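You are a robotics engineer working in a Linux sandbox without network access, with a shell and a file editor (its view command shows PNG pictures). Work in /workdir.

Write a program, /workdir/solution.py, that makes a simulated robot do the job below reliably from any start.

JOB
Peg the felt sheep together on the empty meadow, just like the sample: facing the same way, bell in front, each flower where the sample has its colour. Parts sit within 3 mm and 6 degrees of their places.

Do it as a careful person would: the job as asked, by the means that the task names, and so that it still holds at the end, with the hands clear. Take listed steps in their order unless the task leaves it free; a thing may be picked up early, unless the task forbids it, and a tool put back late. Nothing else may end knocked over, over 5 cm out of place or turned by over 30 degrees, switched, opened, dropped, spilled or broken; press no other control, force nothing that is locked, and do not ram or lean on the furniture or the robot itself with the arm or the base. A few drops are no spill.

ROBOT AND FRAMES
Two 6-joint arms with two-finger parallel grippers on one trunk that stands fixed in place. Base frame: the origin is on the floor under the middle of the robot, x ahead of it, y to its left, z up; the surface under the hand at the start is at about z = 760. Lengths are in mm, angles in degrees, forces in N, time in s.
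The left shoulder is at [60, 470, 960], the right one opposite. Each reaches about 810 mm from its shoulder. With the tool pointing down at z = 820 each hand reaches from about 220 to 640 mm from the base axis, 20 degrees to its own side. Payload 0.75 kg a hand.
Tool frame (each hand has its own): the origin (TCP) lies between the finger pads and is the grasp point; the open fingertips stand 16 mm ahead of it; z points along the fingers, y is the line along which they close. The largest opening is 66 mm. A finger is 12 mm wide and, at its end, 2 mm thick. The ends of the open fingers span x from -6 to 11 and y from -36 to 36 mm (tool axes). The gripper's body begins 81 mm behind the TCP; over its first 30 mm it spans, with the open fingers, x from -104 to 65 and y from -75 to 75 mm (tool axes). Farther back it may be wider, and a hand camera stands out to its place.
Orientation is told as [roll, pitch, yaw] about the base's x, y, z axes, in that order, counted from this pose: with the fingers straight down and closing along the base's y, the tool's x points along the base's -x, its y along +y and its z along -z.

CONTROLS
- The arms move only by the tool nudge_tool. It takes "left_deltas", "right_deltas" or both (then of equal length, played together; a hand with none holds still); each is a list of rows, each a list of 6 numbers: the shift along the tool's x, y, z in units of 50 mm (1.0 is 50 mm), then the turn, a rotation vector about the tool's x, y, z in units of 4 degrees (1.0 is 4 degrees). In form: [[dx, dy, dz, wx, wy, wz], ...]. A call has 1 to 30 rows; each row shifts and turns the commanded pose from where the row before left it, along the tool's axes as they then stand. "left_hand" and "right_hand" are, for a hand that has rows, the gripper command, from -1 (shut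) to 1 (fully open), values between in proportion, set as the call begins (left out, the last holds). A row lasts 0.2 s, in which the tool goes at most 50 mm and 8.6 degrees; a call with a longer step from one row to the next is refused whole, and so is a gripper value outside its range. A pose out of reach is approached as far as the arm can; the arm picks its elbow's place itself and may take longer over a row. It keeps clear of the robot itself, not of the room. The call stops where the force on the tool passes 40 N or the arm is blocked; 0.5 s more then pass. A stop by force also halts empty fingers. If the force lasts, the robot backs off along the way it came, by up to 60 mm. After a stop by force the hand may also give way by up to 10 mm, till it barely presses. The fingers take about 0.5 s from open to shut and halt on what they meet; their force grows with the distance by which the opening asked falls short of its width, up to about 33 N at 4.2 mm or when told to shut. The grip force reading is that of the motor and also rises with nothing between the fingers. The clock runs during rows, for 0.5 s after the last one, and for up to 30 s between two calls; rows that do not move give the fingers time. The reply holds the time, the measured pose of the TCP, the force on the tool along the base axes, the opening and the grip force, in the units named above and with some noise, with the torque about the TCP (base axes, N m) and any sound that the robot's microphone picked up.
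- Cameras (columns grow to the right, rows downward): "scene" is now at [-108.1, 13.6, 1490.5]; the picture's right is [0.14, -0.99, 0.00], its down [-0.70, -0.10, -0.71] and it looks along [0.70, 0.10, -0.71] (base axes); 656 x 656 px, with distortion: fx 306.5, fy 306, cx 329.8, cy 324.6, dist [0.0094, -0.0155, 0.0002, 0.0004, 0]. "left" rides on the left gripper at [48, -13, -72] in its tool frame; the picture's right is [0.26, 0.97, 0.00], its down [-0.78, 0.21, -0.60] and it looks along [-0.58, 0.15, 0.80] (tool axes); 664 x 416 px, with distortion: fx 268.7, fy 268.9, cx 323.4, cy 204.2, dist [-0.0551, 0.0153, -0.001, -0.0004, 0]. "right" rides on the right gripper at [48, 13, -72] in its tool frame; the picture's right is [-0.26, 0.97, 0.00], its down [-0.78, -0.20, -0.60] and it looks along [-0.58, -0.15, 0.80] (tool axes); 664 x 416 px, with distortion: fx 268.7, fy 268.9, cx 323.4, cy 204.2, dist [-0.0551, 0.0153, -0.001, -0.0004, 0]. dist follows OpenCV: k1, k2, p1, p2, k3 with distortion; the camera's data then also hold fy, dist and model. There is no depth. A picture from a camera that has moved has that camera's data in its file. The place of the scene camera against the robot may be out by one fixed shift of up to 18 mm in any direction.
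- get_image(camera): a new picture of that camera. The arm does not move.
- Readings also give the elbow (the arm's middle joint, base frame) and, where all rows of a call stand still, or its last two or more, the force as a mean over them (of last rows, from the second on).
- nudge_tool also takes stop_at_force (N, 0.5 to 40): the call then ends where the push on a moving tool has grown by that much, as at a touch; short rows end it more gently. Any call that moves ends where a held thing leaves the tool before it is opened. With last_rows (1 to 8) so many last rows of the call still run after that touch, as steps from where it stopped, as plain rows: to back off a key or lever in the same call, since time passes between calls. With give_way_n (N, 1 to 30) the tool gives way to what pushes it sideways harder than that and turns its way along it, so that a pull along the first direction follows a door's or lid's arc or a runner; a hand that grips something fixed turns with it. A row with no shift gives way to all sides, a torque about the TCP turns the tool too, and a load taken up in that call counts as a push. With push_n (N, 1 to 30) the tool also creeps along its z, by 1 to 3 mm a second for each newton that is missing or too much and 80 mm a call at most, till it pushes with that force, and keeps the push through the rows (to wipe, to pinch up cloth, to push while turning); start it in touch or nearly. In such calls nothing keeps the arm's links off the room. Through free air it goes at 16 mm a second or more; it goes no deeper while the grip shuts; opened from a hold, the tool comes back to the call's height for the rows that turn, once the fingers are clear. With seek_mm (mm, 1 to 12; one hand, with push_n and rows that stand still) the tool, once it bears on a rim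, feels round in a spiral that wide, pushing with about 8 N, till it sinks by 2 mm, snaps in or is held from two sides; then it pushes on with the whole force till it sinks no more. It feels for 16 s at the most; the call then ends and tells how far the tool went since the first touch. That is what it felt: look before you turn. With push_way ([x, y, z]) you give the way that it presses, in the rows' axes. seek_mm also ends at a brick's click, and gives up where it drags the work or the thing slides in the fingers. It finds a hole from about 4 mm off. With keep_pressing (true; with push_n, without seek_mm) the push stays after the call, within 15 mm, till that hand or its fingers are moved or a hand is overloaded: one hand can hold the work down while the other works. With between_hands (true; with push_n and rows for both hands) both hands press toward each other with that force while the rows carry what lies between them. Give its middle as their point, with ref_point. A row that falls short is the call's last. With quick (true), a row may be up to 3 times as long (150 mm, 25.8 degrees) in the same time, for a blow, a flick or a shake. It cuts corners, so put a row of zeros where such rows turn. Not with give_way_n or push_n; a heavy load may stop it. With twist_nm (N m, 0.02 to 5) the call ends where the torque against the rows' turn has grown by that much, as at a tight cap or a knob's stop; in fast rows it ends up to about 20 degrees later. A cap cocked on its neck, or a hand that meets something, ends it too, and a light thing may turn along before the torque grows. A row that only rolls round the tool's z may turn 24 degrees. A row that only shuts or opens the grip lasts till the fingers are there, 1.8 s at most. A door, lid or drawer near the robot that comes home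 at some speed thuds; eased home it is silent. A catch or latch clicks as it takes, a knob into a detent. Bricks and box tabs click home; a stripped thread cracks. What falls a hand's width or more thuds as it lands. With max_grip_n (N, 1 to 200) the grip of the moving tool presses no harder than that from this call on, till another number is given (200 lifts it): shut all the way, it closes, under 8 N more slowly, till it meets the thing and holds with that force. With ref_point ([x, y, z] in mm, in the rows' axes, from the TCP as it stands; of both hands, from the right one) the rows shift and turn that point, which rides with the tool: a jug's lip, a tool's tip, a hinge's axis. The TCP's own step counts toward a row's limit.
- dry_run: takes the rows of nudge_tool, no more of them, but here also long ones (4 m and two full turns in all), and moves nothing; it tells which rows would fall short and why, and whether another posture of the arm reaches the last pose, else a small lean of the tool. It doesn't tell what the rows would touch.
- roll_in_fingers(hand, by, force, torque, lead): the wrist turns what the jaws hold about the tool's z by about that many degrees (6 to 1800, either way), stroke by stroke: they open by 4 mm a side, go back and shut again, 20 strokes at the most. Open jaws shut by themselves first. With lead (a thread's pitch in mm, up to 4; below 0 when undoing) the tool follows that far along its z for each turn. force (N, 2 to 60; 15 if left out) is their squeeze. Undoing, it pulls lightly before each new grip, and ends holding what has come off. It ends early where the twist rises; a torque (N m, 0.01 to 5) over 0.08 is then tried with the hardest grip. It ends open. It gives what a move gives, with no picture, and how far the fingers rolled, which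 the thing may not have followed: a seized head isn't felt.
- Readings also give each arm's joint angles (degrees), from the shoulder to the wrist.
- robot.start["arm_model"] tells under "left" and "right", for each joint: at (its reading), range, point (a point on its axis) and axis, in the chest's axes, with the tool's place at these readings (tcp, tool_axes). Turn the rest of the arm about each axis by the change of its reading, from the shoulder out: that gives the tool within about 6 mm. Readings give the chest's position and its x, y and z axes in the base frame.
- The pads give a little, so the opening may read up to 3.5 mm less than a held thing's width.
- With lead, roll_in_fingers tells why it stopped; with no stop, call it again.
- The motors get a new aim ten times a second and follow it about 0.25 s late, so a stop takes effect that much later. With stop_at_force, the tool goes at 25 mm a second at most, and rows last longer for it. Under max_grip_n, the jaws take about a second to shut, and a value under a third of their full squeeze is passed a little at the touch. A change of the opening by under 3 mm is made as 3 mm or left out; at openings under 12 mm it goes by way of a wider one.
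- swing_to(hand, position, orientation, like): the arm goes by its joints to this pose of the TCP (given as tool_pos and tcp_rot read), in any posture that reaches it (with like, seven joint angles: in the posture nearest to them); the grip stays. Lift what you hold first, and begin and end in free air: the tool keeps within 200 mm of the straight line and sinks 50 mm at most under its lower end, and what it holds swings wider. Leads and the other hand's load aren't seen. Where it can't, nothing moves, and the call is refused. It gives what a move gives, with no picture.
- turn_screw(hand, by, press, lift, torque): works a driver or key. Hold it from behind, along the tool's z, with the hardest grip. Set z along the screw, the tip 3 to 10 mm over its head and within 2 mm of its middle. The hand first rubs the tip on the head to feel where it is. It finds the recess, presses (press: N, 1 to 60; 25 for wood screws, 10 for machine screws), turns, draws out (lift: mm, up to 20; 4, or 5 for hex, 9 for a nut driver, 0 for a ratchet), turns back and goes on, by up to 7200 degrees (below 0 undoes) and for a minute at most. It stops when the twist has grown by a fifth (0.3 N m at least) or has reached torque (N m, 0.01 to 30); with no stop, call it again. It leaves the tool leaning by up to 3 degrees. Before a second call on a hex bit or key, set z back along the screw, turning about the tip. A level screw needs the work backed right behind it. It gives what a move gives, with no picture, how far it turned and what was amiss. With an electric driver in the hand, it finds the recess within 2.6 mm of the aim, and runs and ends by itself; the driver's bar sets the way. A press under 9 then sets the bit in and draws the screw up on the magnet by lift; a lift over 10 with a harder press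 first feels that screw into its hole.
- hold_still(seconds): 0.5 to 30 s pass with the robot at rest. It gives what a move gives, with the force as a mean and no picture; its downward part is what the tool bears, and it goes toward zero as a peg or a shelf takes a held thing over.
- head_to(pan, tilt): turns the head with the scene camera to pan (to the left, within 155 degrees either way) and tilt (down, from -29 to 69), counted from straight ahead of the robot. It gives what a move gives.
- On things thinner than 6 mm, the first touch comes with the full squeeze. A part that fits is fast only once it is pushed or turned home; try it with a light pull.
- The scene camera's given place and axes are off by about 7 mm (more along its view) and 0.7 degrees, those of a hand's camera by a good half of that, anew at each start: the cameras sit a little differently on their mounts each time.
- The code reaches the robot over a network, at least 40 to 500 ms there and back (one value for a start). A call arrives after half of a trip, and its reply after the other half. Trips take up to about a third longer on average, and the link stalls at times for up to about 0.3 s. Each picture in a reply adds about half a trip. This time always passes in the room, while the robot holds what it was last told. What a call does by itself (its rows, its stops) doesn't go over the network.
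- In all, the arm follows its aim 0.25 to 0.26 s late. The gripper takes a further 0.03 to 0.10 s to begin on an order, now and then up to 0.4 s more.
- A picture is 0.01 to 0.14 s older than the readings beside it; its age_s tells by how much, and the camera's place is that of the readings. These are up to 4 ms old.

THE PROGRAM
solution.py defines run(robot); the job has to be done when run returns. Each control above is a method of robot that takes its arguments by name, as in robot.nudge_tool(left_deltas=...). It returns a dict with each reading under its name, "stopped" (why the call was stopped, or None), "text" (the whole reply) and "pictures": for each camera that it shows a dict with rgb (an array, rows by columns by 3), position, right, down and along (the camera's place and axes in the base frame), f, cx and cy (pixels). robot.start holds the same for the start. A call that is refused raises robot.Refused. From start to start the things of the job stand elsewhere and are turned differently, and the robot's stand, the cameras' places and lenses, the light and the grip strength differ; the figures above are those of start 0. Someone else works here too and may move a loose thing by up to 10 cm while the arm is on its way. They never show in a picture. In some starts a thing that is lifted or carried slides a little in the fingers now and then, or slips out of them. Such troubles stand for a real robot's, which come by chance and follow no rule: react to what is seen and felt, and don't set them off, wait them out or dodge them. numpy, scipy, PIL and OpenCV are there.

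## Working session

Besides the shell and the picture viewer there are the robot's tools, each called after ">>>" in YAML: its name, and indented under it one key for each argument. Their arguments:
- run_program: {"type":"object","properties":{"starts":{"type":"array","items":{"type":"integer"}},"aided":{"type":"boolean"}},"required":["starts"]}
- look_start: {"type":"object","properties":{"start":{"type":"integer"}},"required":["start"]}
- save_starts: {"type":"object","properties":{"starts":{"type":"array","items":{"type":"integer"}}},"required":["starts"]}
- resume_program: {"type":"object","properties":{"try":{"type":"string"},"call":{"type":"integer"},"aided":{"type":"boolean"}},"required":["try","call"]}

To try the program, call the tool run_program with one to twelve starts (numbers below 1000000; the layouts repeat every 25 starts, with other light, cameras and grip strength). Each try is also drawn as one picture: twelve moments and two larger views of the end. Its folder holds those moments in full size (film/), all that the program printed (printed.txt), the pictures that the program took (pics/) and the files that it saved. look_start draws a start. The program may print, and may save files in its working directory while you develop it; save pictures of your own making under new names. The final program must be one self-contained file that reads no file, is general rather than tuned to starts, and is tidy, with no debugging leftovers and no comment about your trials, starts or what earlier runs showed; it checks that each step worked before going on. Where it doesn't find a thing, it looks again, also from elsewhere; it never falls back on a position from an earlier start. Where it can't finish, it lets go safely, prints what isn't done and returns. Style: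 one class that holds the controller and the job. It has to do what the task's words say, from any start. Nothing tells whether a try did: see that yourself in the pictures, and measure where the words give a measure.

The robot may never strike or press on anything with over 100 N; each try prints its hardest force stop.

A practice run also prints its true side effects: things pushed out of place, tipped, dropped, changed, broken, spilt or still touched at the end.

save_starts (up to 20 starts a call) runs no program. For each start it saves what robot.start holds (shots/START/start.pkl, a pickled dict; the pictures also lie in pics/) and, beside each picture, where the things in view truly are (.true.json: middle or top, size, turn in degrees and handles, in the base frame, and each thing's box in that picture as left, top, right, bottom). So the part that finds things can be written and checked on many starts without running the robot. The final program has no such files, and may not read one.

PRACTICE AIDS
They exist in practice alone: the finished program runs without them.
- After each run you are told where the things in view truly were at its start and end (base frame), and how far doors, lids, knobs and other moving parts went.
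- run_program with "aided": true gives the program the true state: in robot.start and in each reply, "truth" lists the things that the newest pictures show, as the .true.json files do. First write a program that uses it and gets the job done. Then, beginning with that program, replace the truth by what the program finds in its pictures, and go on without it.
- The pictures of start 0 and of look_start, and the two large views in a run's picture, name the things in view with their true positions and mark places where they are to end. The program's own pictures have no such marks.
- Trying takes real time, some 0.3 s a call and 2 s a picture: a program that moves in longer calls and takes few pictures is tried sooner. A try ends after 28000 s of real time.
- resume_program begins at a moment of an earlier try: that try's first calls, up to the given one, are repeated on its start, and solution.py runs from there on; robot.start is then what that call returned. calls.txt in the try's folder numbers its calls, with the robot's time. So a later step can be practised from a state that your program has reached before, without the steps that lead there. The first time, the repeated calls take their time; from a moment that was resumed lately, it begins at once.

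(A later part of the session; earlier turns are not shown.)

```bash
cd /workdir; cat src/b_shapes.py
```

```text
# ---------------------------------------------------------------- shapes
# A shape is a list of convex pieces. A piece with a facing is a mark or a hole's mouth on another.

class Thing(Record):
    """A record that is equal to itself alone."""
    __eq__, __ne__, __hash__ = object.__eq__, object.__ne__, object.__hash__


def piece(points, stuff, facing=None, on=0, trust=1.0, like=None):
    points = np.array(points, float)
    centre = (points.min(0) + points.max(0)) / 2
    solid = facing is None
    return Record(points=points, stuff=stuff, like=like or stuff, on=on, trust=trust, solid=solid, cloud=None,
                  facing=None if solid else np.array(facing, float), centre=centre,
                  radius=norm(points - centre).max(),
                  planes=np.unique(ConvexHull(points).equations.round(4), axis=0) if solid else None)


def ring(a, b=None, z=0.0, x=0.0, y=0.0, count=20):
    angle = np.linspace(0, 2 * np.pi, count, endpoint=False)
    grow = 2 / (1 + np.cos(np.pi / count))
    return np.c_[x + grow * a * np.cos(angle), y + grow * (b or a) * np.sin(angle), np.full(count, z)]


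def turned(*profile, x=0.0, y=0.0):
    """Points of a round body from (height, radius) pairs."""
    return np.concatenate([ring(radius, z=z, x=x, y=y) for z, radius in profile])


def squared(*profile, x=0.0, y=0.0):
    """Points of a four-sided body from (height, half length, half width) triples."""
    return np.array([(x + i * a, y + j * b, z) for z, a, b in profile for i in (-1, 1) for j in (-1, 1)])


def ovoid(radii, centre=(0, 0, 0), power=2.0, count=140):
    k = np.arange(count) + 0.5
    z = 1 - 2 * k / count
    ways = np.c_[np.sqrt(1 - z * z) * np.cos(2.39996 * k), np.sqrt(1 - z * z) * np.sin(2.39996 * k), z]
    ways /= np.sum(np.abs(ways) ** power, 1)[:, None] ** (1 / power)
    return ways * (1 + 1.7 / count) * radii + centre


def place(shape, pose, doubt=(3, 3, 3, 3, 3, 3), floor=-np.inf):
    """A shape at a pose that may be out by the doubt, in the axes of its pivot; what lies below the floor is hidden."""
    return Thing(shape=shape, pose=pose, doubt=np.array(doubt, float), pivot=shift(*shape[0].centre), floor=floor)


def squashed(shape, middle, axis, factor):
    """A shape pressed flatter along an axis."""
    return [piece(old.points + np.outer((old.points - middle) @ axis, axis) * (factor - 1),
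                  old.stuff, old.facing, old.on, old.trust, old.like) for old in shape]


def cloud(thing):
    """Points spread over a thing's surface, in the base frame."""
    solids = [piece for piece in thing.shape if piece.solid]
    for piece in solids:
        if piece.cloud is None:
            gap = np.clip(piece.radius / 12, 3, 9)
            patches = []
            for corners in piece.points[ConvexHull(piece.points).simplices]:
                steps = int(norm(corners - np.roll(corners, 1, 0)).max() / gap * 1.5) + 1
                i, j = np.triu_indices(steps + 1)
                patches.append(np.c_[i, j - i, steps - j] @ corners / steps)
            points = np.concatenate(patches)
            piece.cloud = points[np.unique(np.round(points / gap), axis=0, return_index=True)[1]]
    return carry(thing.pose, np.concatenate([piece.cloud for piece in solids]))


def clearance(shape, pose, points, enough=40.0):
    """Least distance between a shape at this pose and the points; below zero where they overlap."""
    local = carry(inv(pose), points)
    least = enough
    for piece in shape:
        if piece.solid:
            near = local[np.sum((local - piece.centre) ** 2, 1) < (piece.radius + max(least, 0)) ** 2]
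            if len(near):
                beyond = (near @ piece.planes[:, :3].T + piece.planes[:, 3]).max(1)
                least = min(least, np.maximum(beyond, norm(near - piece.centre) - piece.radius).min())
    return least


def lowest(shape, poses):
    return (poses[..., 2, :3] @ np.concatenate([piece.points for piece in shape]).T).min(-1) + poses[..., 2, 3]


@functools.lru_cache(None)
def gripper(opening):
    """The gripper about the point between its fingers; the first four pieces are the fingers."""
    tip = [(x, y, FINGERTIP) for x in (-5, 5) for y in (0, 1.7)]
    middle = [(-16.3, 3, -16), (13.8, 3, -16), (-14, 15.5, -16), (11.4, 15.3, -16)]
    root = [(x, y, z) for x, z in ((-33, -52), (-27, -82), (33, -45), (27, -82)) for y in (5, 29)]
    fingers = [piece((np.array(points) + [0, opening / 2, 0]) * [1, side, 1], stuff, like="finger")
               for side in (1, -1) for points, stuff in ((tip + middle, "finger"), (middle + root, None))]
    return fingers + GRIPPER_BODY


FINGERTIP = 16.0
GRIPPER_BODY = [piece(points, None, like="finger") for points in (
    squared((-81, 33, 76), (-112, 40, 76), x=-3),
    squared((-112, 30, 28), (-220, 34, 34), x=-3),
    squared((-62, 14, 24), (-98, 20, 24), x=48),
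    squared((-106, 12, 24), (-125, 38, 24), (-162, 38, 24), x=-70) + np.repeat([[-25, 0, 0], [0, 0, 0]], [4, 8], 0))]
FOREARM = [piece(turned((-330, 42), (30, 42)), None, like="finger")]
UP, DOWN = (0, 0, 1), (0, 0, -1)
LEG_HOLES = [(8 + i * 19, 14 + j * 11) for i in (-1, 1) for j in (-1, 1)]
FLOWER_HOLES = [(-54, -12), (-24, -35), (14, -38), (48, -25)]
MEADOW_TOP = 20.0
MEADOW = [
    piece(np.r_[ring(68.6, 51, z=MEADOW_TOP, count=40), ring(70.1, 52.5, z=17.9, count=40)], "grass", trust=0.2),
    piece(np.r_[ring(75, 57, count=30), ring(75, 57, z=16, count=30)], None, like="bark")
] + [piece(ring(radius, z=MEADOW_TOP, x=x, y=y), "not grass", UP)
     for holes, radius in ((LEG_HOLES, 6.0), (FLOWER_HOLES, 3.45)) for x, y in holes]


def mark(stuff, centre, azimuth, rise, points, on=0, trust=1.0):
    """A flat mark on a piece, looking toward this azimuth and this high above the level."""
    frame = shift(*centre) @ turn("z", azimuth) @ turn("y", 90 - rise)
    return piece(carry(frame, points), stuff, frame[:3, 2], on, trust)


def on_skull(points):
    """These points, lifted or lowered onto the top of the head."""
    inside = 1 - np.sum(((points[:, :2] - SKULL_CENTRE[:2]) / SKULL_RADII[:2]) ** 2, 1)
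    return np.c_[points[:, :2], SKULL_CENTRE[2] + SKULL_RADII[2] * np.sqrt(inside)]


def flower(colour):
    petal = ovoid((4.2, 4.7, 4.2), (7.5, 0, 37.4), count=50)
    return [piece(turned((0, 2.4), (0.8, 2.9), (36, 2.9)), "stem")] + [
        piece(carry(turn("z", angle), petal), colour, trust=0.4) for angle in range(0, 360, 60)
    ] + [piece(ovoid((5, 5, 4.5), (0, 0, 38.5), count=50), None, like=colour)]


NECK, TAIL = -27.6, 32.5
SKULL_CENTRE, SKULL_RADII = np.array([3.9, 0, 15.9]), np.array([24.3, 18.2, 19.1])
CROWN, EAR_SLOT = -2.0, (12.9, 9.6)
LEG = [piece(turned((0, 3.8), (2.6, 5.5), (53.4, 5.5), (56, 3.8)), "black")]
BODY, STANDING_BODY = ([
    piece(ovoid((44.1, 27.6, 22.2), (0, 0, 21.2), 3.9, 200), "wool", trust=0.15),
    piece(squared((46, 4.4, 4.4), (69.6, 4.4, 4.4), (70.5, 3.8, 3.8), x=NECK), "peg", trust=peg_trust),
    piece(turned((40, 14), (46, 14), x=NECK), None, like="wool"),
    mark("pit", (TAIL, 0, 42.5), 0, 78, ring(3.3, count=12))] for peg_trust in (0.25, 1.0))
COLLAR = [
    piece(turned((0, 14), (1, 15), (7.7, 15), (8.7, 14)), "red", trust=0.5),
    piece(ovoid((4, 4, 4), (-18.6, 0, 4.5), count=80), "gold"),
    piece(squared((8.7, 4.7, 4.7)), "pit", UP)]
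HEAD = [
    piece(np.maximum(ovoid(SKULL_RADII, SKULL_CENTRE), [-99, -99, 0]), "black", trust=0.4),
    piece(np.r_[ovoid((5.5, 9.8, 10.3), (-21.7, 0, 10.2)), ovoid((12.4, 14.4, 12.9), (-8.7, 0, 13.9))],
          "black", trust=0.4),
    piece(on_skull(ring(3.3, x=CROWN, count=12)), "pit", (-0.2, 0, 1)),
    mark("skin", (-26.9, 0, 13.8), 180, 20, ring(4.4, count=12), on=1)
] + [piece(on_skull(squared((0, 4.2, 2.5), x=EAR_SLOT[0], y=side * EAR_SLOT[1])), "pit", (0.1, 0.6 * side, 0.8))
     for side in (1, -1)
     ] + [mark("white", (-10.4, 12.1 * side, 23.2), 123 * side, 24, ring(4.6, count=12)) for side in (1, -1)]
EAR = [
    piece(carry(shift(0, 11.8, 14.3) @ turn("x", -3.3), ovoid((7.8, 14.6, 5.0), power=2.2)), "black", trust=0.6),
    piece(squared((0, 3.3, 1.4), (1.3, 3.9, 2.0), (14, 3.9, 2.0)), "black"),
    mark("skin", (0, 14.7, 18.3), 90, 86.7, ring(9.4, 4.1, count=16))]
TUFT = [
    piece(ovoid((9.7, 9.7, 9.2), (0, 0, 19.7)), "wool", trust=0.2),
    piece(turned((0, 2.4), (0.8, 2.9), (14, 2.9)), "peg")]
COLOURS = ("yellow", "pink", "blue", "orange")
SHAPES = dict(leg=LEG, body=BODY, collar=COLLAR, head=HEAD, ear=EAR, tuft=TUFT,
              **{colour: flower(colour) for colour in COLOURS})
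SIGN = [piece(squared((0, 45, 18.3), (36, 45, 0.5)), "wool", trust=0.5)]
RACK_TOP, RACK_FLOOR = 14.0, 4.0
RACK_WIDE_HOLES = [(x, y) for x in (0, 38) for y in (-20, 20)]
RACK_FLOWER_HOLES = [(x, y) for x in (117, 159) for y in (-20, 20)]
RACK_NARROW_HOLES = [(75, -20), (75, 20)] + RACK_FLOWER_HOLES
RACK = [piece(squared((0, 114, 40), (RACK_TOP, 114, 40), x=60), None, like="rack")] + [
    piece(ring(radius, z=RACK_TOP, x=x, y=y), "pit", UP)
    for holes, radius in ((RACK_WIDE_HOLES, 6.0), (RACK_NARROW_HOLES, 3.45)) for x, y in holes]
RACKED = ("leg",) + COLOURS
PEGGED = RACKED + ("tuft",)
FLAT = ("ear", "collar")


def new_kind(stuffs, middle, radius, period, squeeze, fallen, usual=((0, 0),), tipping=()):
    """A kind of part.

    It shows as a blob of one of the stuffs, looks the same after a turn by the period about its axis (0: any turn) and is
    gripped with a force. The tilts are pairs of pitch and roll: in which it may lie after a fall, in which it usually
    rests, and from which it tips over when it is let go."""
    return Record(stuffs=stuffs.split(), middle=middle, radius=radius, period=period, squeeze=squeeze,
                  fallen=list(fallen), usual=list(usual), tipping=list(tipping))


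KINDS = dict(
    body=new_kind("wool", (0, 0, 21), 28, 360, 20, [(0, 90), (0, -90), (90, 0), (-90, 0), (-155, 0)]),
    **{colour: new_kind(colour, (0, 0, 37), 10, 60, 11, [(0, 78), (180, 0)]) for colour in COLOURS},
    collar=new_kind("red", (0, 0, 5), 14, 360, 8, [(0, 90)]),
    head=new_kind("black", (0, 0, 15), 18, 360, 15,
                  [(0, 90), (0, -90), (0, 180), (-20, 0), (0, 45), (0, -45), (0, 135), (0, -135)]),
    leg=new_kind("black", (0, 0, 32), 6, 0, 20, [(90, 0)]),
    ear=new_kind("skin black", (0, 10, 13), 9, 360, 9, [(73, 0), (-73, 0), (180, 0)],
                 usual=[(12.6, -28.4), (-12.6, -28.4)], tipping=[(0, -65), (0, -80), (0, 20)]),
    tuft=new_kind("wool", (0, 0, 19.7), 9, 0, 6, [(70, 0)]))


def resting(kind, tilts, spot, level, step=20):
    """Poses in which a part of this kind may rest on a level with its main blob over a spot."""
    info, poses = KINDS[kind], []
    for pitch, roll in tilts:
        period = info.period if (pitch, roll) in ((0, 0), (180, 0)) else 360
        for yaw in np.arange(0, max(period, 1), step):
            pose = turn("z", yaw) @ turn("x", roll) @ turn("y", pitch)
            poses.append(shift(*(spot[:2] - carry(pose, info.middle)[:2]), level - lowest(SHAPES[kind], pose)) @ pose)
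    return poses


def merged(things, frame):
    """One shape, in this frame, made of several things; what lies below their floors is cut off."""
    shape = []
    for thing in things:
        first = len(shape)
        for old in thing.shape:
            points = carry(thing.pose, old.points)
            if old.solid and points[:, 2].max() > thing.floor + 1:
                points[:, 2] = np.maximum(points[:, 2], thing.floor - 2)
            facing = None if old.solid else frame[:3, :3].T @ thing.pose[:3, :3] @ old.facing
            shape.append(piece(carry(inv(frame), points), old.stuff, facing, old.on + first, old.trust, old.like))
    return shape


def move_with(things, pose):
    """Let the first of these things go to this pose, and the others with it."""
    motion = pose @ inv(things[0].pose)
    for thing in things:
        thing.pose = motion @ thing.pose


def new_seat(kind, base, offset, depth, peck=3.5, tip=(0, 0, 0)):
    """A place for a part: its pose on a base, how deep it goes, how deep it is tried, and where its peg or hole is."""
    return Thing(kind=kind, base=base, offset=offset, depth=depth, peck=peck, tip=np.array(tip, float), part=None, tries=0)


def sheep_seats(ground, colours, facing):
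    """The seats of all parts on the seat that holds the meadow, in stages; within a stage the order is free."""
    body = new_seat("body", ground, shift(*np.mean(LEG_HOLES, 0), 50.7) @ turn("z", facing), 12, 5)
    head = new_seat("head", body, shift(NECK - 10, 0, 54.5), 16, 4, (10, 0, 0))
    return [[*(new_seat("leg", ground, shift(*hole, 6), 14) for hole in LEG_HOLES),
             *(new_seat(colour, ground, shift(*hole, 6), 14) for colour, hole in zip(colours, FLOWER_HOLES))],
            [body], [new_seat("tuft", body, shift(TAIL, 0, 32), 10.5)],
            [new_seat("collar", body, shift(NECK, 0, 45.5), 25, 5)], [head],
            [new_seat("ear", head, shift(EAR_SLOT[0], side * EAR_SLOT[1], 22.7) @ turn("z", 90 - 90 * side), 8)
             for side in (1, -1)],
            [new_seat("tuft", head, shift(CROWN, 0, 22), 12)]]


def seat_pose(seat):
    """Where a seat's part belongs, going by the nearest part below it that is there."""
    return (seat.base.part.pose if seat.base.part else seat_pose(seat.base)) @ seat.offset


def stand_in(seat):
    return place(SHAPES[seat.kind], seat_pose(seat))


def symmetries(kind):
    """The turns about its axis after which a part looks the same."""
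    return turn("z", np.arange(0, 360, KINDS[kind].period or 15))


def mouth(seat, height=0.0):
    """The place where a part's peg or hole first meets its seat, or this high above it."""
    return carry(seat_pose(seat), seat.tip + [0, 0, seat.depth + height])


def seat_floor(seat):
    """The height below which a seated part is hidden."""
    return seat_pose(seat)[2, 3] + seat.depth + 2 if seat.kind in PEGGED + ("ear",) else -np.inf


def seat_error(seat, pose):
    """How far, in mm and in degrees, a part at this pose is from its seat."""
    error = inv(seat_pose(seat)) @ pose
    keyed = KINDS[seat.kind].period == 360
    middle = np.array(KINDS[seat.kind].middle) * (0.5 if seat.kind in COLOURS else 1)
    return norm(carry(error, middle) - middle), norm(untwist(error)[3:]) if keyed else angle_between(error[:3, 2], UP)


def sits_well(seat, pose, leeway=1.0):
    """Whether a part at this pose is in its seat, as far as pictures tell; an ear has play in its slot."""
    distance, angle = seat_error(seat, pose)
    most_distance, most_angle = (4.5, 13) if seat.kind == "ear" else (3.5, 9)
    return distance < most_distance * leeway and angle < most_angle * leeway


def grasps_at(point, azimuths, width, cost, pads, leans=range(0, 180, 5), frame=np.eye(4)):
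    """Grasps with a point between the pads, for a tool that leans toward these azimuths of a frame.

    The pads give places of the point on them, the best first: how far from their tips and how far below their middle."""
    return [(shift(*point) @ frame @ pointing(azimuth, lean) @ shift(-rise, 0, bite - FINGERTIP) @ turn("z", spin),
             point, width, cost + 0.3 * pads.index((bite, rise)))
            for azimuth, lean, (bite, rise), spin in itertools.product(azimuths, leans, pads, (0, 180))]


def ear_grasps():
    """An ear is taken by its width, length or thickness, in its own axes or in those of the table on which it lies."""
    pads, leans = ((6, 0), (4.5, 1), (3.5, 2.5), (3, 0)), range(0, 70, 5)
    rows = (grasps_at((0, 11, 14.4), (90, 270), 15.6, 0, pads)
            + grasps_at((0, 11, 14.4), (77, 103, 257, 283), 16.3, 1.0, pads[:3])
            + grasps_at((0, 11.8, 14.3), (0, 180), 29, 1.5, pads[1:]))
    for side in (90, -90):
        rows += grasps_at((0, 15, 14.1), (270,), 9.9, 1.0, ((5, 0),), range(-20, 60, 5), turn("y", side))
    for pitch, roll in KINDS["ear"].usual:
        level = turn("y", -pitch) @ turn("x", -roll)
        rows += grasps_at((0, 11, 14.4), (90, 270), 15.6, 1.2, pads[:2], leans, level)
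        rows += grasps_at((0, 11.5, 14.4), np.array([90, 270]) - np.sign(pitch) * 12, 16.6, 2.0, pads[:2], leans, level)
        rows += grasps_at((0, 12, 7.8), np.add.outer([0, 180], np.sign(pitch) * np.array([-18, -10, -2, 6, 12])).ravel(),
                          31.3, 2.0, ((2.5, 3.5),), leans, level)
    return rows


def askew(point, width, bite, tilts, azimuths=(0,)):
    """Grasps from all round for a fallen part, whose line of closing is tilted out of the part's own level."""
    return sum((grasps_at(point, (0, 180), width, 2.5, ((bite, 0),), range(0, 180, 10), turn("z", azimuth) @ turn("x", tilt))
                for azimuth in azimuths for tilt in tilts), [])


def grasp_set(rows):
    """Poses of the tool on a part, with the points between the pads, the widths and the costs."""
    return Record(**dict(zip(("pose", "point", "width", "cost"), map(np.array, zip(*rows)))))


ALL_ROUND, RIM_PADS = range(0, 360, 15), ((3, 0), (3, 3))
GRASPS = dict.fromkeys(COLOURS, grasp_set(
    grasps_at((0, 0, 37.4), range(0, 360, 60), 22, 0, ((9, 0), (5, 0)))
    + grasps_at((0, 0, 37.4), range(30, 360, 60), 23.4, 0.5, ((9, 0), (5, 0)))
    + askew((0, 0, 37.4), 21.2, 6, (20, -20), (0, 60, 120))
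    + [row for frame in turn("z", np.arange(0, 360, 60)) for row in grasps_at(
        carry(frame, (7.5, 0, 37.4)), (0,), 8.4, 4.0, ((2.5, 0),), range(-50, 60, 10), frame @ turn("y", 90) @ turn("z", 90))]))
GRASPS.update(
    leg=grasp_set(grasps_at((0, 0, 47), ALL_ROUND, 11, 0, ((11, 0), (6, 0), (3.5, 0))) + askew((0, 0, 28), 56, 3.5, (90,))),
    body=grasp_set(sum((grasps_at((x, 0, 24), (0, 180), 55, abs(x) / 30, ((14, 0),)) for x in (0, -10, 10)), [])
                   + askew((10, 0, 21), 44, 10, (90,))),
    collar=grasp_set(grasps_at((0, 0, 4.4), [a for a in ALL_ROUND if abs(a % 180 - 90) > 35], 30, 0, RIM_PADS)
                     + grasps_at((0, 0, 4.4), (60, 120, 240, 300), 30, 1.0, RIM_PADS)
                     + grasps_at((-3.8, 0, 4.4), (90, 270), 37.6, 1.5, RIM_PADS)),
    head=grasp_set(grasps_at((4, 0, 17), (0, 180), 36, 0, ((11, 0), (6, 0)))
                   + grasps_at((4, 0, 17), (12, -12, 168, 192), 36.5, 0.6, ((11, 0), (6, 0)))
                   + grasps_at((0.5, 0, 13), (90, 270), 55, 1.0, ((8, 0),))
                   + askew((4, 0, 17), 36, 8, (30, 60, 90, 120, 150))),
    ear=grasp_set(ear_grasps()),
    tuft=grasp_set(grasps_at((0, 0, 19.7), ALL_ROUND, 19.4, 0, ((6.5, 0), (4, 0)))
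                   + askew((0, 0, 19.7), 19.2, 4, (30, -30), range(0, 180, 30)) + askew((0, 0, 14.5), 29, 4, (90,))))


# ---------------------------------------------------------------- room for the gripper

CELL, MARGINS = 0.5, (0.5, 1.5, 3.0, 5.5, 10.0, 15.0)
HOP = 2.5


def relief(things):
    """Maps of how high these things stand, each grown by one of the margins."""
    solids = [(carry(thing.pose, piece.points)[:, :2], piece.planes @ inv(thing.pose))
              for thing in things for piece in thing.shape if piece.solid]
    corners = np.concatenate([points for points, _ in solids])
    origin = corners.min(0) - 20
    heights = np.zeros(((corners.max(0) + 20 - origin) / CELL).astype(int), np.float32)
    for points, planes in solids:
        window = tuple(slice(int(span.min()), int(span.max()) + 1) for span in (points - origin).T / CELL)
        slope = np.where(np.abs(planes[:, 2]) < 1e-6, 1e-6, planes[:, 2])
        levels = -((origin + CELL * (np.stack(np.mgrid[window], -1) + 0.5)) @ planes[:, :2].T + planes[:, 3]) / slope
        top, bottom = levels[..., slope > 0].min(-1), levels[..., slope < 0].max(-1)
        heights[window] = np.maximum(heights[window], top * (top > bottom))
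    maps = [heights]
    for step in np.diff(MARGINS, prepend=0):
        disc = cv2.getStructuringElement(cv2.MORPH_ELLIPSE, (round(2 * step / CELL) + 1,) * 2)
        maps.append(cv2.dilate(maps[-1], disc) + np.float32(step))
    return Record(origin=origin, maps=np.stack(maps[1:], -1))


def headroom(land, points):
    """For each margin, how far a set of points could sink before it comes that near to the things of a relief."""
    size, points = land.maps.shape, np.moveaxis(points, -2, 0).astype(np.float32)
    rows, columns = (np.clip(((points[..., k] - land.origin[k]) / CELL).astype(int), 0, size[k] - 1) for k in (0, 1))
    return (points[..., 2:] - land.maps.reshape(-1, size[2]).take(rows * size[1] + columns, 0)).min(0)


def thinned(shape, gap):
    points = cloud(place(shape, np.eye(4)))
    return points[np.unique(np.round(points / gap), axis=0, return_index=True)[1]]


FINGER_POINTS = np.r_[np.linspace((-5, 0, FINGERTIP), (5, 0, FINGERTIP), 5),
                      np.linspace((-5, 1.7, FINGERTIP), (5, 1.7, FINGERTIP), 5),
                      [point for point in thinned(gripper(0)[:1], 3) if point[2] > 5],
                      [point for point in thinned(gripper(0)[:1], 6) if point[2] <= 5], thinned(gripper(0)[1:2], 14)]
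BODY_POINTS = thinned(GRIPPER_BODY, 18)
OUTER_POINTS = np.concatenate([piece.points for piece in gripper(FULL_OPEN)])
BASE_EDGE, BASE_MARGIN = (150.0, 800.0), 42.0


def base_gap(poses):
    """How much farther the gripper is from the robot's base than the robot demands."""
    near = poses[..., 0, 3] < 380
    gap = np.full(near.shape, 99.0)
    gap[near] = norm(np.maximum(carry(poses[near], OUTER_POINTS)[..., ::2] - BASE_EDGE, 0)).min(-1) - BASE_MARGIN
    return gap


def finger_points(poses, openings):
    points = FINGER_POINTS + np.multiply.outer(openings, [[0, 0.5, 0]])
    return carry(poses, np.concatenate([points, points * [1, -1, 1]], -2))


def withdrawn(poses, distance):
    """The tool raised by a distance, in the plane of its pads."""
    up = np.array(UP) - poses[..., :3, 1] * poses[..., 2:3, 1]
    moved = poses.copy()
    moved[..., :3, 3] += distance * up / norm(up)[..., None]
    return moved


def room_cost(land, poses, widths, play, spare=0.0):
    """What it costs that things are near the gripper as it holds these widths and opens by the play.

    It may stay higher by up to the spare; how much higher it has to stay is given too."""
    opened = np.minimum(widths + play, FULL_OPEN)
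    points = np.concatenate([finger_points(poses, widths - 2), finger_points(poses, opened),
                             finger_points(withdrawn(poses, 14), opened)], -2)
    fingers, body = headroom(land, points)[..., :4], headroom(land, carry(poses, BODY_POINTS))[..., 3:]
    short = -np.minimum(np.minimum(fingers[..., 0], body[..., 0]), np.minimum(points[..., 2].min(-1) - TABLE - 0.4, 0))
    near = -np.concatenate([fingers[..., 1:], body[..., 1:]], -1) - short[..., None]
    cost = np.clip(near / np.diff(MARGINS), 0, 1) @ [0.8, 0.5, 0.2, 1.0, 0.4] + 2.5 * short / max(spare, 1)
    return np.where(short <= spare, cost, np.inf), short


def hop_cost(seat):
    """What it costs to put a part down on its way; the more, the more often that has been done for this seat."""
    return HOP + max(seat.tries - 2, 0)


def best_way(part, costs, detours=None):
    """The hand and the grasp that cost least."""
    hand, k = np.unravel_index(np.argmin(costs), costs.shape)
    grasps = GRASPS[part.kind]
    return Record(part=part, hand=HANDS[hand], pose=grasps.pose[k], point=grasps.point[k], width=grasps.width[k],
                  cost=costs[hand, k], detours=detours)
```

```bash
cd /workdir; cat src/e_motion.py; cat src/g_plan.py
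```

```text
# ---------------------------------------------------------------- the robot and its job

GRIP_FRAME = shift(3.1, 0.0, -0.7)
CAMERA_MOUNT = {"left": twist([45.4, -13, -71.5, -31.15, -23.97, 72.42]),
                "right": twist([45.4, 13, -71.5, -25.68, -33.37, 100.78])}
JOINT_SAG = np.array([0.0, -0.8, -0.45, 0.0, 0.0, 0.0])
JOINT_FRICTION = np.array([0.27, 0.8, 0.4, 0.12, 0.12, 0.15])
OFFSET_DOUBT = np.array([2.0, 0.7, 0.7, 2.5, 2.5, 2.5])
SURVEY_HEIGHT = 940.0
STANCES = [(0, 5, 0, 330, 140), (0, 35, 0, 260, 0), (40, 22, 30, 280, 0), (-40, 22, -30, 280, 0),
           (0, 15, 70, 310, 60), (0, 15, -70, 310, 60)]
CERTAIN, SURE, LIKELY, FAINT = 0.52, 0.43, 0.31, 0.2
CLEAR_MATCH = 0.68
RESTS_ON = {"body": ("leg",), "collar": ("body",), "head": ("collar", "body"), "ear": ("head",)}
MOST_LEAN, HOVER = 66.0, 35.0
OPEN_PLAY, RELEASE_PLAY = 11.0, 6.0
PICK_SPARE, REST_SPARE = 1.5, 5.0
PECKS = [(1.0, 5.0), (2.2, 5.0), (2.2, 7.0), (1.0, 6.0), (3.0, 6.0), (1.5, 8.0), (2.2, 6.0), (3.0, 8.0)]
SUNK = 2.2
MOST_TRIES = 10
FINE_JOINTS = [1, 3, 4]
TRAVEL_HEIGHTS = (860.0, 900.0, 945.0, 990.0, 1040.0)
DODGES = np.array([[0, 0, 0, 0, 0, 0], [-8, -1, 0, 0, 0, 0], [0, -9, 16, 0, -7, 0], [-16, -7, 10, 0, -3, 0]], float)
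CAMERA_TURNS = np.array([pointing(azimuth, lean, spin) for azimuth in range(0, 360, 15)
                         for lean in (2, 15, 28, 40, 52) for spin in (-80, -40, 0, 40, 80, 180)])


class Trouble(Exception):
    """A step did not work."""


class SheepBuilder:
    """The controller of the two arms and the job that they do."""

    def __init__(self, robot):
        self.robot = robot
        self.arms = {hand: arm_geometry(robot.start, hand) for hand in HANDS}
        self.ground, self.rack = Thing(part=None), Thing(part=None)
        self.stages, self.seats, self.loose, self.fixtures = [], [], [], []
        self.table, self.failures, self.misses = [], [], []
        self.last_spot = np.array([450.0, 0.0, TABLE])
        self.note(robot.start)
        for hand, arm in self.arms.items():
            arm.offsets, arm.mount, arm.holds = np.zeros(6), CAMERA_MOUNT[hand], None
            arm.sag = JOINT_SAG.copy()
            arm.aim = shift(*forward(arm, arm.joints + arm.sag)[2][:3, 3]) @ pointing(0, 0)

    # ------------------------------------------------------------ the arms

    def note(self, reply):
        for hand, arm in self.arms.items():
            arm.joints = read_joints(arm, reply, hand)
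            arm.opening = reply[hand + "_gripper_width"]
            if getattr(arm, "holds", None):
                arm.holds.pose = self.tool_at(hand) @ arm.holds.in_hand

    def tool_at(self, hand, joints=None):
        """Where the point between the fingers truly is at these readings."""
        arm = self.arms[hand]
        return forward(arm, (arm.joints if joints is None else joints) + arm.offsets)[2] @ GRIP_FRAME

    def joints_for(self, hand, poses):
        arm = self.arms[hand]
        return inverse(arm, poses @ inv(GRIP_FRAME)) - arm.offsets

    def strain(self, hand, poses, slack=0.0):
        """Grows as the arm nears a limit, a singular posture or the robot's base; infinite where it cannot go."""
        joints = self.joints_for(hand, poses)
        low, high = self.arms[hand].range.T
        room = np.minimum(joints - np.maximum(low + 6, [-99, -99, 24, -125, 10, -999]),
                          np.minimum(high - [6, 1.5, 6, 6, 6, 6], [99, 99, 150, 125, 999, 999]) - joints)
        room = np.concatenate([room, base_gap(poses)[..., None]], -1)
        with np.errstate(invalid="ignore"):
            return np.where(np.all(room > -slack * np.array([1, 0.2, 3, 1, 1, 1, 1]), -1),
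                            np.sum(ramp(room, np.array([20, 6, 20, 20, 20, 20, 15]), 0) ** 2, -1), np.inf)

    def limbs(self, hand, joints=None):
        """The gripper and the forearm as things."""
        arm = self.arms[hand]
        joints = arm.joints if joints is None else joints
        return [place(gripper(round(arm.opening * 2) / 2), self.tool_at(hand, joints)),
                place(FOREARM, forward(arm, joints + arm.offsets)[1])]

    def obstacles(self):
        """Points on everything that stands on the table."""
        return np.concatenate([np.zeros((0, 3))] + [cloud(thing) for thing in self.things])

    def other_arm(self, hand):
        held = self.arms[OTHER[hand]].holds
        return np.concatenate([cloud(limb) for limb in self.limbs(OTHER[hand]) + [held] * bool(held)])

    def room(self, hand, joints, points, enough=40.0):
        """How far the arm and what it holds stay from these points, the table and the robot's base."""
        limbs, held = self.limbs(hand, joints), self.arms[hand].holds
        if held:
            limbs.append(place(held.shape, limbs[0].pose @ held.in_hand))
        return min(base_gap(limbs[0].pose) + 20, *(
            min(clearance(limb.shape, limb.pose, points, enough), lowest(limb.shape, limb.pose) - TABLE) for limb in limbs))

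    # ------------------------------------------------------------ moving

    def drive(self, hand, aims, pace=30.0):
        """Aim the joints at one set of angles after another."""
        if not np.isfinite(aims).all():
            raise Trouble(f"the {hand} arm cannot reach")
        arm = self.arms[hand]
        poses = [arm.aim]
        for goal in forward(arm, aims)[2]:
            step = difference(goal, poses[-1])
            count = int(max(norm(step[:3]) / pace, norm(step[3:]) / 7.5)) + 1
            poses += [blend(poses[-1], goal, (k + 1) / count) for k in range(count)]
        for first in range(0, len(poses) - 1, 30):
            stretch = poses[first:first + 31]
            rows = [(untwist(inv(a) @ b) / [50, 50, 50, 4, 4, 4]).tolist() for a, b in zip(stretch, stretch[1:])]
            reply = self.robot.nudge_tool(**{hand + "_deltas": rows})
            self.note(reply)
            arm.aim, stop = stretch[-1], reply["stopped"] or "out of reach" * ("out of reach" in reply["text"])
            if stop:
                arm.sag = JOINT_SAG.copy()
                arm.aim = forward(arm, arm.joints + arm.sag)[2]
            if arm.holds and ("left the tool" in stop or arm.opening < 0.15 * arm.holds.width):
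                self.last_spot, part, arm.holds = np.r_[arm.holds.pose[:2, 3], TABLE], arm.holds, None
                raise Trouble(f"the {part.kind} part slipped out of the fingers")
            if stop:
                raise Trouble(f"the {hand} arm was stopped: {stop}")

    def follow(self, hand, path, pace=30.0, free=True):
        """Lead the joints along a path.

        Each joint is aimed beyond its goal by what its sag and friction hold back, and is then left in the middle
        of its friction. In free air, what a joint falls short by corrects its sag."""
        arm = self.arms[hand]
        path = np.vstack([arm.joints, path])
        aims = list(path[1:] + arm.sag + senses(path) * JOINT_FRICTION)
        self.drive(hand, aims + aims[-1:] * 3 + [path[-1] + arm.sag], pace)
        if free:
            gain = 0.6 if np.ptp(path, axis=0).max() > 3 else np.array([0.5, 0.5, 0.6, 0.3, 0.3, 0.3])
            arm.sag = np.clip(arm.sag + gain * np.clip(path[-1] - arm.joints, -0.8, 0.8), JOINT_SAG - 2, JOINT_SAG + 2)

    def straight(self, hand, goal, pace=6.0, free=True, within=np.inf):
        """Move the tool along a straight line at so many mm a row, again if it does not end within so many mm."""
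        if not np.isfinite(self.strain(hand, goal, 4)):
            raise Trouble(f"the {hand} arm cannot reach")
        for _ in range(3):
            start = self.tool_at(hand)
            step = difference(goal, start)
            count = int(max(norm(step[:3]), 3 * norm(step[3:])) / pace) + 1
            poses = np.array([blend(start, goal, (k + 1) / count) for k in range(count)])
            self.follow(hand, self.joints_for(hand, poses), free=free)
            if norm((self.tool_at(hand) - goal)[:3, 3]) < within:
                break

    def lift(self, hand, goal, pace=6.0, free=True):
        """Go up to a pose or, where the arm cannot reach it, as high by the shoulder alone."""
        if np.isfinite(self.strain(hand, goal, 2)):
            return self.straight(hand, goal, pace, free)
        arm, here = self.arms[hand], self.tool_at(hand)[:3, 3]
        angle = np.degrees((goal[2, 3] - here[2]) / norm((here - arm.shoulder)[:2]))
        self.follow(hand, np.linspace(arm.joints, arm.joints - [0, angle, 0, 0, 0, 0], 7)[1:], free=free)

    def fine_path(self, hand, point, targets):
        """Lead a point of the tool through nearby targets by the shoulder and the wrist alone.

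        The other joints stay stuck in their friction, so they add no error."""
        path, joints, steps = [], self.arms[hand].joints, np.eye(6)[FINE_JOINTS]
        for target in targets:
            for _ in range(2):
                here, *moved = carry(self.tool_at(hand, joints + np.r_[np.zeros((1, 6)), 0.01 * steps]), [point])[:, 0]
                joints = joints + np.linalg.solve((moved - here).T / 0.01, target - here) @ steps
            path.append(joints)
        if np.abs(path - self.arms[hand].joints).max() > 12:
            raise Trouble(f"the {hand} arm cannot make a fine move here")

    def edge(self, hand, point, targets, free=True):
        self.follow(hand, self.fine_path(hand, point, targets), free=free)

    def routes(self, hand, goal):
        """Joint paths to a goal: straight if it is near, else over the work, ever higher and wider."""
        arm = self.arms[hand]

        def chain(*stops):
            return np.vstack([np.linspace(a, b, int(np.max(np.abs(b - a) / [2.2, 2, 3, 5, 5, 7])) + 2)[1:]
                              for a, b in zip(stops, stops[1:]) if np.any(a != b)] or [stops[0]])

        if norm((self.tool_at(hand, goal) - self.tool_at(hand))[:3, 3]) < 90:
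            yield chain(arm.joints, goal)
        for dodge, height in itertools.product(DODGES, TRAVEL_HEIGHTS):
            level = np.vstack([arm.joints + dodge, chain(arm.joints + dodge, goal + dodge)])
            reach = self.tool_at(hand, level)[:, :3, 3] - arm.shoulder
            rise = np.arcsin((height - arm.shoulder[2]) / norm(reach)) - np.arcsin(reach[:, 2] / norm(reach))
            high = level - np.outer(np.degrees(np.maximum(rise, 0)), [0, 1, 0, 0, 0, 0])
            yield np.vstack([chain(arm.joints, level[0], high[0])[:-1], high, chain(high[-1], level[-1], goal)])

    def free_route(self, hand, goal, points, give=0.0, margin=22.0):
        """The first route that keeps the margin, or less near its ends where those have less.

        If none does, the one that falls least short of it, by no more than the give."""
        ends, best = [self.arms[hand].joints, goal], None
        rooms = [self.room(hand, end, points, margin) - 3 for end in ends]
        for path in self.routes(hand, goal):
            spots, short = self.tool_at(hand, path)[:, :3, 3], 0.0
            needed = np.min([room + 0.1 * norm(spots - self.tool_at(hand, end)[:3, 3])
                             for room, end in zip(rooms, ends)] + [np.full(len(path), margin)], 0)
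            for joints, need in zip(path, needed):
                short = max(short, need - self.room(hand, joints, points, margin))
                if short > give:
                    break
            else:
                best, give = path, short
                if not short:
                    break
        return best

    def travel(self, hand, pose):
        """Go to a pose through free air; the other arm makes way if it must and its hand is empty."""
        if not np.isfinite(self.strain(hand, pose, 4)):
            raise Trouble(f"the {hand} arm cannot reach")
        goal, other, path = self.joints_for(hand, pose), self.other_arm(hand), None
        if self.room(hand, goal, other) > 20:
            path = self.free_route(hand, goal, np.r_[self.obstacles(), other], 2.0)
        if path is None and not self.arms[OTHER[hand]].holds:
            self.park(OTHER[hand])
            path = self.free_route(hand, goal, self.obstacles(), 10.0)
        if path is None:
            raise Trouble(f"the {hand} arm has no free way")
        self.follow(hand, path, 45.0)

    def park(self, hand):
        side = 1 if hand == "left" else -1
        goal = self.joints_for(hand, shift(330, 350 * side, 1030) @ pointing(-25 * side, 10))
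        if np.abs(goal - self.arms[hand].joints).max() > 4:
            self.follow(hand, self.free_route(hand, goal, np.r_[self.obstacles(), self.other_arm(hand)], np.inf), 45.0)

    def grip(self, hand, opening, **options):
        """Open or shut the fingers with the arm at rest."""
        options[hand + "_hand"] = float(np.clip(2 * opening / FULL_OPEN - 1, -1, 1))
        self.note(self.robot.nudge_tool(**{hand + "_deltas": [[0.0] * 6] * 3}, **options))

    # ------------------------------------------------------------ looking

    def look(self, hand):
        view = make_view(self.robot.get_image(camera=hand)["pictures"][hand], np.eye(4))
        view.hand, view.joints, view.others = hand, self.arms[hand].joints, self.limbs(OTHER[hand])
        view.own = self.limbs(hand)[0].shape[:4]
        return self.aimed(view)

    def aimed(self, view):
        """Give a view its camera's pose and the fingers that block it, as the arm is now known."""
        tool = self.tool_at(view.hand, view.joints)
        view.pose, view.fingers = tool @ self.arms[view.hand].mount, [place(view.own, tool)] + view.others
        return view

    def viewpoint(self, hand, sights, distance, penalty, seen=()):
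        """A pose from which the hand's camera has a clear view of these points, if there is one.

        The penalty rates the direction from the points to the camera; the seen things do not count as in the way."""
        arm, target = self.arms[hand], np.mean(sights, 0)
        poses, costs = [], []
        for angle, farther in itertools.product((14, 32, 48), (1.0, 1.25, 1.55)):
            back = CAMERA_TURNS[:, :3, :3] @ turn("y", -angle)[:3, 2] * -1
            pose = CAMERA_TURNS.copy()
            pose[:, :3, 3] = target + back * distance * farther - pose[:, :3, :3] @ arm.mount[:3, 3]
            effort = np.abs(np.nan_to_num(self.joints_for(hand, pose)) - arm.joints)[:, 3:].sum(1) / 500
            poses.append(pose)
            costs.append(self.strain(hand, pose) + penalty(back) + 1.5 * (farther - 1) + effort)
        poses, costs = np.concatenate(poses), np.concatenate(costs)
        costs[lowest(gripper(FULL_OPEN), poses) < TABLE + 40] = np.inf
        points, other = self.obstacles(), self.other_arm(hand)
        screens = [thing for thing in self.things if thing not in seen] + self.limbs(OTHER[hand])
        best = (None, np.inf)
        for k in np.argsort(costs)[:400]:
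            if costs[k] >= best[1]:
                break
            joints, eye = self.joints_for(hand, poses[k]), carry(poses[k], arm.mount[:3, 3])
            if self.room(hand, joints, other, 30) >= 30 and self.room(hand, joints, points, 20) >= 20:
                cost = costs[k] + 4 * hidden(eye, sights, screens + [place(gripper(FULL_OPEN)[:4], poses[k])]).mean()
                if cost < best[1] and self.free_route(hand, joints, np.r_[points, other]) is not None:
                    best = (poses[k], cost)
        return best[0]

    # ------------------------------------------------------------ choosing grasps
    # Tables of costs have one row for each hand and one column for each grasp.

    def reach_cost(self, hand, poses):
        """What it costs to hold the tool at these poses and a little above them; a stretched arm is less steady."""
        costs, lean = np.full(len(poses), np.inf), angle_between(poses[:, :3, 2], np.array(DOWN))
        fair = np.flatnonzero(lean < MOST_LEAN)
        fair = fair[lowest(GRIPPER_BODY, poses[fair]) > TABLE + 5]
        costs[fair] = self.strain(hand, poses[fair]) + (lean[fair] / 50) ** 2 + ramp(lean[fair], 58, MOST_LEAN)
        fair = np.isfinite(costs)
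        elbow = self.joints_for(hand, poses[fair])[:, 2]
        costs[fair] += (0.5 * self.strain(hand, shift(z=HOVER) @ poses[fair])
                        + 3 * ramp(elbow, 65, 25) ** 2 + 3 * ramp(elbow, 40, 25))
        return costs

    def hold_costs(self, land, poses, widths, play=OPEN_PLAY, spare=0.0):
        """What it costs to hold these widths with the tool at these poses, among the things of a relief."""
        costs = np.array([self.reach_cost(hand, poses) for hand in HANDS])
        fair = np.isfinite(costs).any(0)
        if fair.any():
            costs[:, fair] += room_cost(land, poses[fair], np.broadcast_to(widths, fair.shape)[fair], play, spare)[0]
        return costs

    def seat_costs(self, land, seat, grasps):
        """What it costs to fill a seat with these grasps, for each of the part's symmetries."""
        tools = (seat_pose(seat) @ symmetries(seat.kind)[:, None] @ grasps.pose).reshape(-1, 4, 4)
        keys = tools.reshape(-1, 16) @ np.sqrt(np.arange(2, 18))
        _, first, same = np.unique(keys.round(5), return_index=True, return_inverse=True)
        count = len(grasps.width)
        costs = self.hold_costs(land, tools[first], grasps.width[first % count], RELEASE_PLAY, seat.depth - seat.peck)
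        return costs[:, same].reshape(2, -1, count)

    def onward_costs(self, seat, things):
        """What it costs to fill a seat among these things."""
        return self.seat_costs(relief(things), seat, GRASPS[seat.kind]).min(1)

    def own_costs(self, kind):
        """What each grasp of a kind costs by itself; one like a grasp that has failed costs more."""
        grasps = GRASPS[kind]
        return grasps.cost + sum(1.5 * ramp(norm((grasps.pose - pose)[:, :3, 1:3].reshape(-1, 6)), 0.6, 0.2)
                                 for failed, pose in self.failures if failed == kind)

    def pick_costs(self, part, also=()):
        """What it costs to take a part; the fingertips may come to rest on what it lies on."""
        land, grasps = relief(self.without(part) + list(also)), GRASPS[part.kind]
        return self.hold_costs(land, part.pose @ grasps.pose, grasps.width, spare=PICK_SPARE) + self.own_costs(part.kind)

    def order_of(self, seats, earlier):
        """An order for the seats of a stage in which those filled first are least in the way."""
        def cost_as_last(seat):
            others = [stand_in(other) for other in earlier + seats if other is not seat]
            return np.min(self.onward_costs(seat, self.built + others) + GRASPS[seat.kind].cost) + 0.5 * (seat.kind in COLOURS)

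        seats, order = list(seats), []
        while len(seats) > 1:
            order.insert(0, min(seats, key=cost_as_last))
            seats.remove(order[0])
        return seats + order

    def free_spots(self, things, count=8):
        """Places on the table, well apart, that are far from these things and near the robot."""
        table = ConvexHull(self.table).equations
        grid = np.stack(np.meshgrid(np.arange(240, 660, 15), np.arange(-330, 330, 15)), -1).reshape(-1, 2)
        grid = grid[(grid @ table[:, :2].T + table[:, 2]).max(1) < -5]
        room = KDTree(np.concatenate([cloud(thing)[:, :2] for thing in things])).query(grid)[0]
        spots = []
        for spot in grid[np.argsort(0.1 * norm(grid - [360, 0]) - np.minimum(room, 60))]:
            if all(norm(spot - other) > 65 for other in spots):
                spots.append(spot)
        return [np.r_[spot, TABLE] for spot in spots[:count]]

    def rests_for(self, part, things, land):
        """Free places where a part can be put down on its way: poses on the table or the rack, and seats in the rack."""
        kind, info, rack, rests = part.kind, KINDS[part.kind], self.rack.part, []
        spots, points = self.free_spots(things), thinned(SHAPES[kind], 12)
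        if rack and kind in ("body", "head", "collar"):
            spots += list(carry(rack.pose, [(x, 0, RACK_TOP) for x in (19, 78, 138)]))
        for tilts, step, cost, steady in ((info.usual * (kind not in PEGGED), 15, 0.0, True),
                                          (info.fallen * (part.upset or kind == "tuft"), 30, 2.0, True),
                                          (info.tipping * part.upset, 30, 9.0, False)):
            for spot in spots:
                rests += [Record(pose=pose, seat=None, cost=cost, steady=steady)
                          for pose in resting(kind, tilts, spot, spot[2], step)
                          if headroom(land, carry(pose, points))[MARGINS.index(10)] > -10.5]
        holes = RACK_WIDE_HOLES if kind in ("leg", "ear") else RACK_NARROW_HOLES if kind in PEGGED else []
        for hole, yaw in itertools.product(holes if rack else (), range(0, 360, 15)):
            seat = new_seat(kind, self.rack, shift(*hole, RACK_FLOOR + (kind == "ear")) @ turn("z", yaw), 9)
            if all(norm(thing.pose[:2, 3] - seat_pose(seat)[:2, 3]) > 30 for thing in self.loose if thing is not part):
                rests.append(Record(pose=seat_pose(seat), seat=seat, cost=1.0, steady=True))
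        return rests

    def detours(self, part, onward, hop=HOP, also=()):
        """The rests for a part, what it costs to get on from each, and the costs of going by way of the best one.

        The way from a rest may lead over further rests; each time the part is put down costs a hop.
        Where the part tips over, the way on is not known, and the rest's own cost stands for it."""
        things, grasps, own = self.without(part) + list(also), GRASPS[part.kind], self.own_costs(part.kind)
        land = relief(things)
        rests = self.rests_for(part, things, land)
        holds = np.array([self.hold_costs(land, rest.pose @ grasps.pose, grasps.width)
                          for rest in rests]).reshape(-1, *onward.shape)
        costs = np.full(onward.shape, np.inf)
        for _ in range(3):
            values = np.where([rest.steady for rest in rests], (holds + own + np.minimum(onward, costs)).min((1, 2)), hop)
            values += [hop + rest.cost for rest in rests]
            costs = (holds + values[:, None, None]).min(0, initial=np.inf)
        return Record(land=land, rests=rests, values=values, costs=costs)

    def best_rest(self, hand, detours, spare=REST_SPARE):
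        """The best place to put down the part in the fingers."""
        part, best = self.arms[hand].holds, Record(cost=np.inf)
        for rest, value in zip(detours.rests, np.minimum(detours.values, 30)):
            turns = symmetries(part.kind) if part.kind in PEGGED else np.eye(4)[None]
            tools = rest.pose @ turns @ inv(part.in_hand)
            costs = self.hold_costs(detours.land, tools, part.width, RELEASE_PLAY, spare)[HANDS.index(hand)] + value
            if costs.min() < best.cost:
                best = Record(cost=costs.min(), rest=rest, symmetry=turns[np.argmin(costs)], land=detours.land)
        return best

    def choose_way(self, seat, onward):
        """The part, the hand and the grasp with which to begin filling a seat."""
        picks = {part: self.pick_costs(part) for part in self.loose if part.kind == seat.kind}
        hop, ideal = hop_cost(seat), np.min(onward + GRASPS[seat.kind].cost)
        best = min((best_way(part, costs + onward) for part, costs in picks.items()),
                   key=lambda way: way.cost, default=Record(cost=np.inf))
        for part in sorted(picks, key=lambda part: picks[part].min())[:2]:
            if best.cost > hop + 1 + picks[part].min() + ideal:
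                detours = self.detours(part, onward, hop)
                best = min(best, best_way(part, picks[part] + detours.costs, detours), key=lambda way: way.cost)
        return best

    def held_way(self, hand, seat, onward, detours):
        """How the part in the fingers goes on: into its seat, or to a rest, with one of its symmetries."""
        part = self.arms[hand].holds
        hold = Record(pose=inv(part.in_hand)[None], width=np.array([part.width]))
        costs = self.seat_costs(relief(self.things), seat, hold)[HANDS.index(hand), :, 0]
        way = Record(cost=costs.min(), rest=Record(seat=seat), symmetry=symmetries(part.kind)[np.argmin(costs)])
        if way.cost > hop_cost(seat) + 3 + np.min(onward + GRASPS[part.kind].cost):
            detours = detours or self.detours(part, onward, hop_cost(seat))
            way = min(way, self.best_rest(hand, detours), key=lambda way: way.cost)
        return way
```

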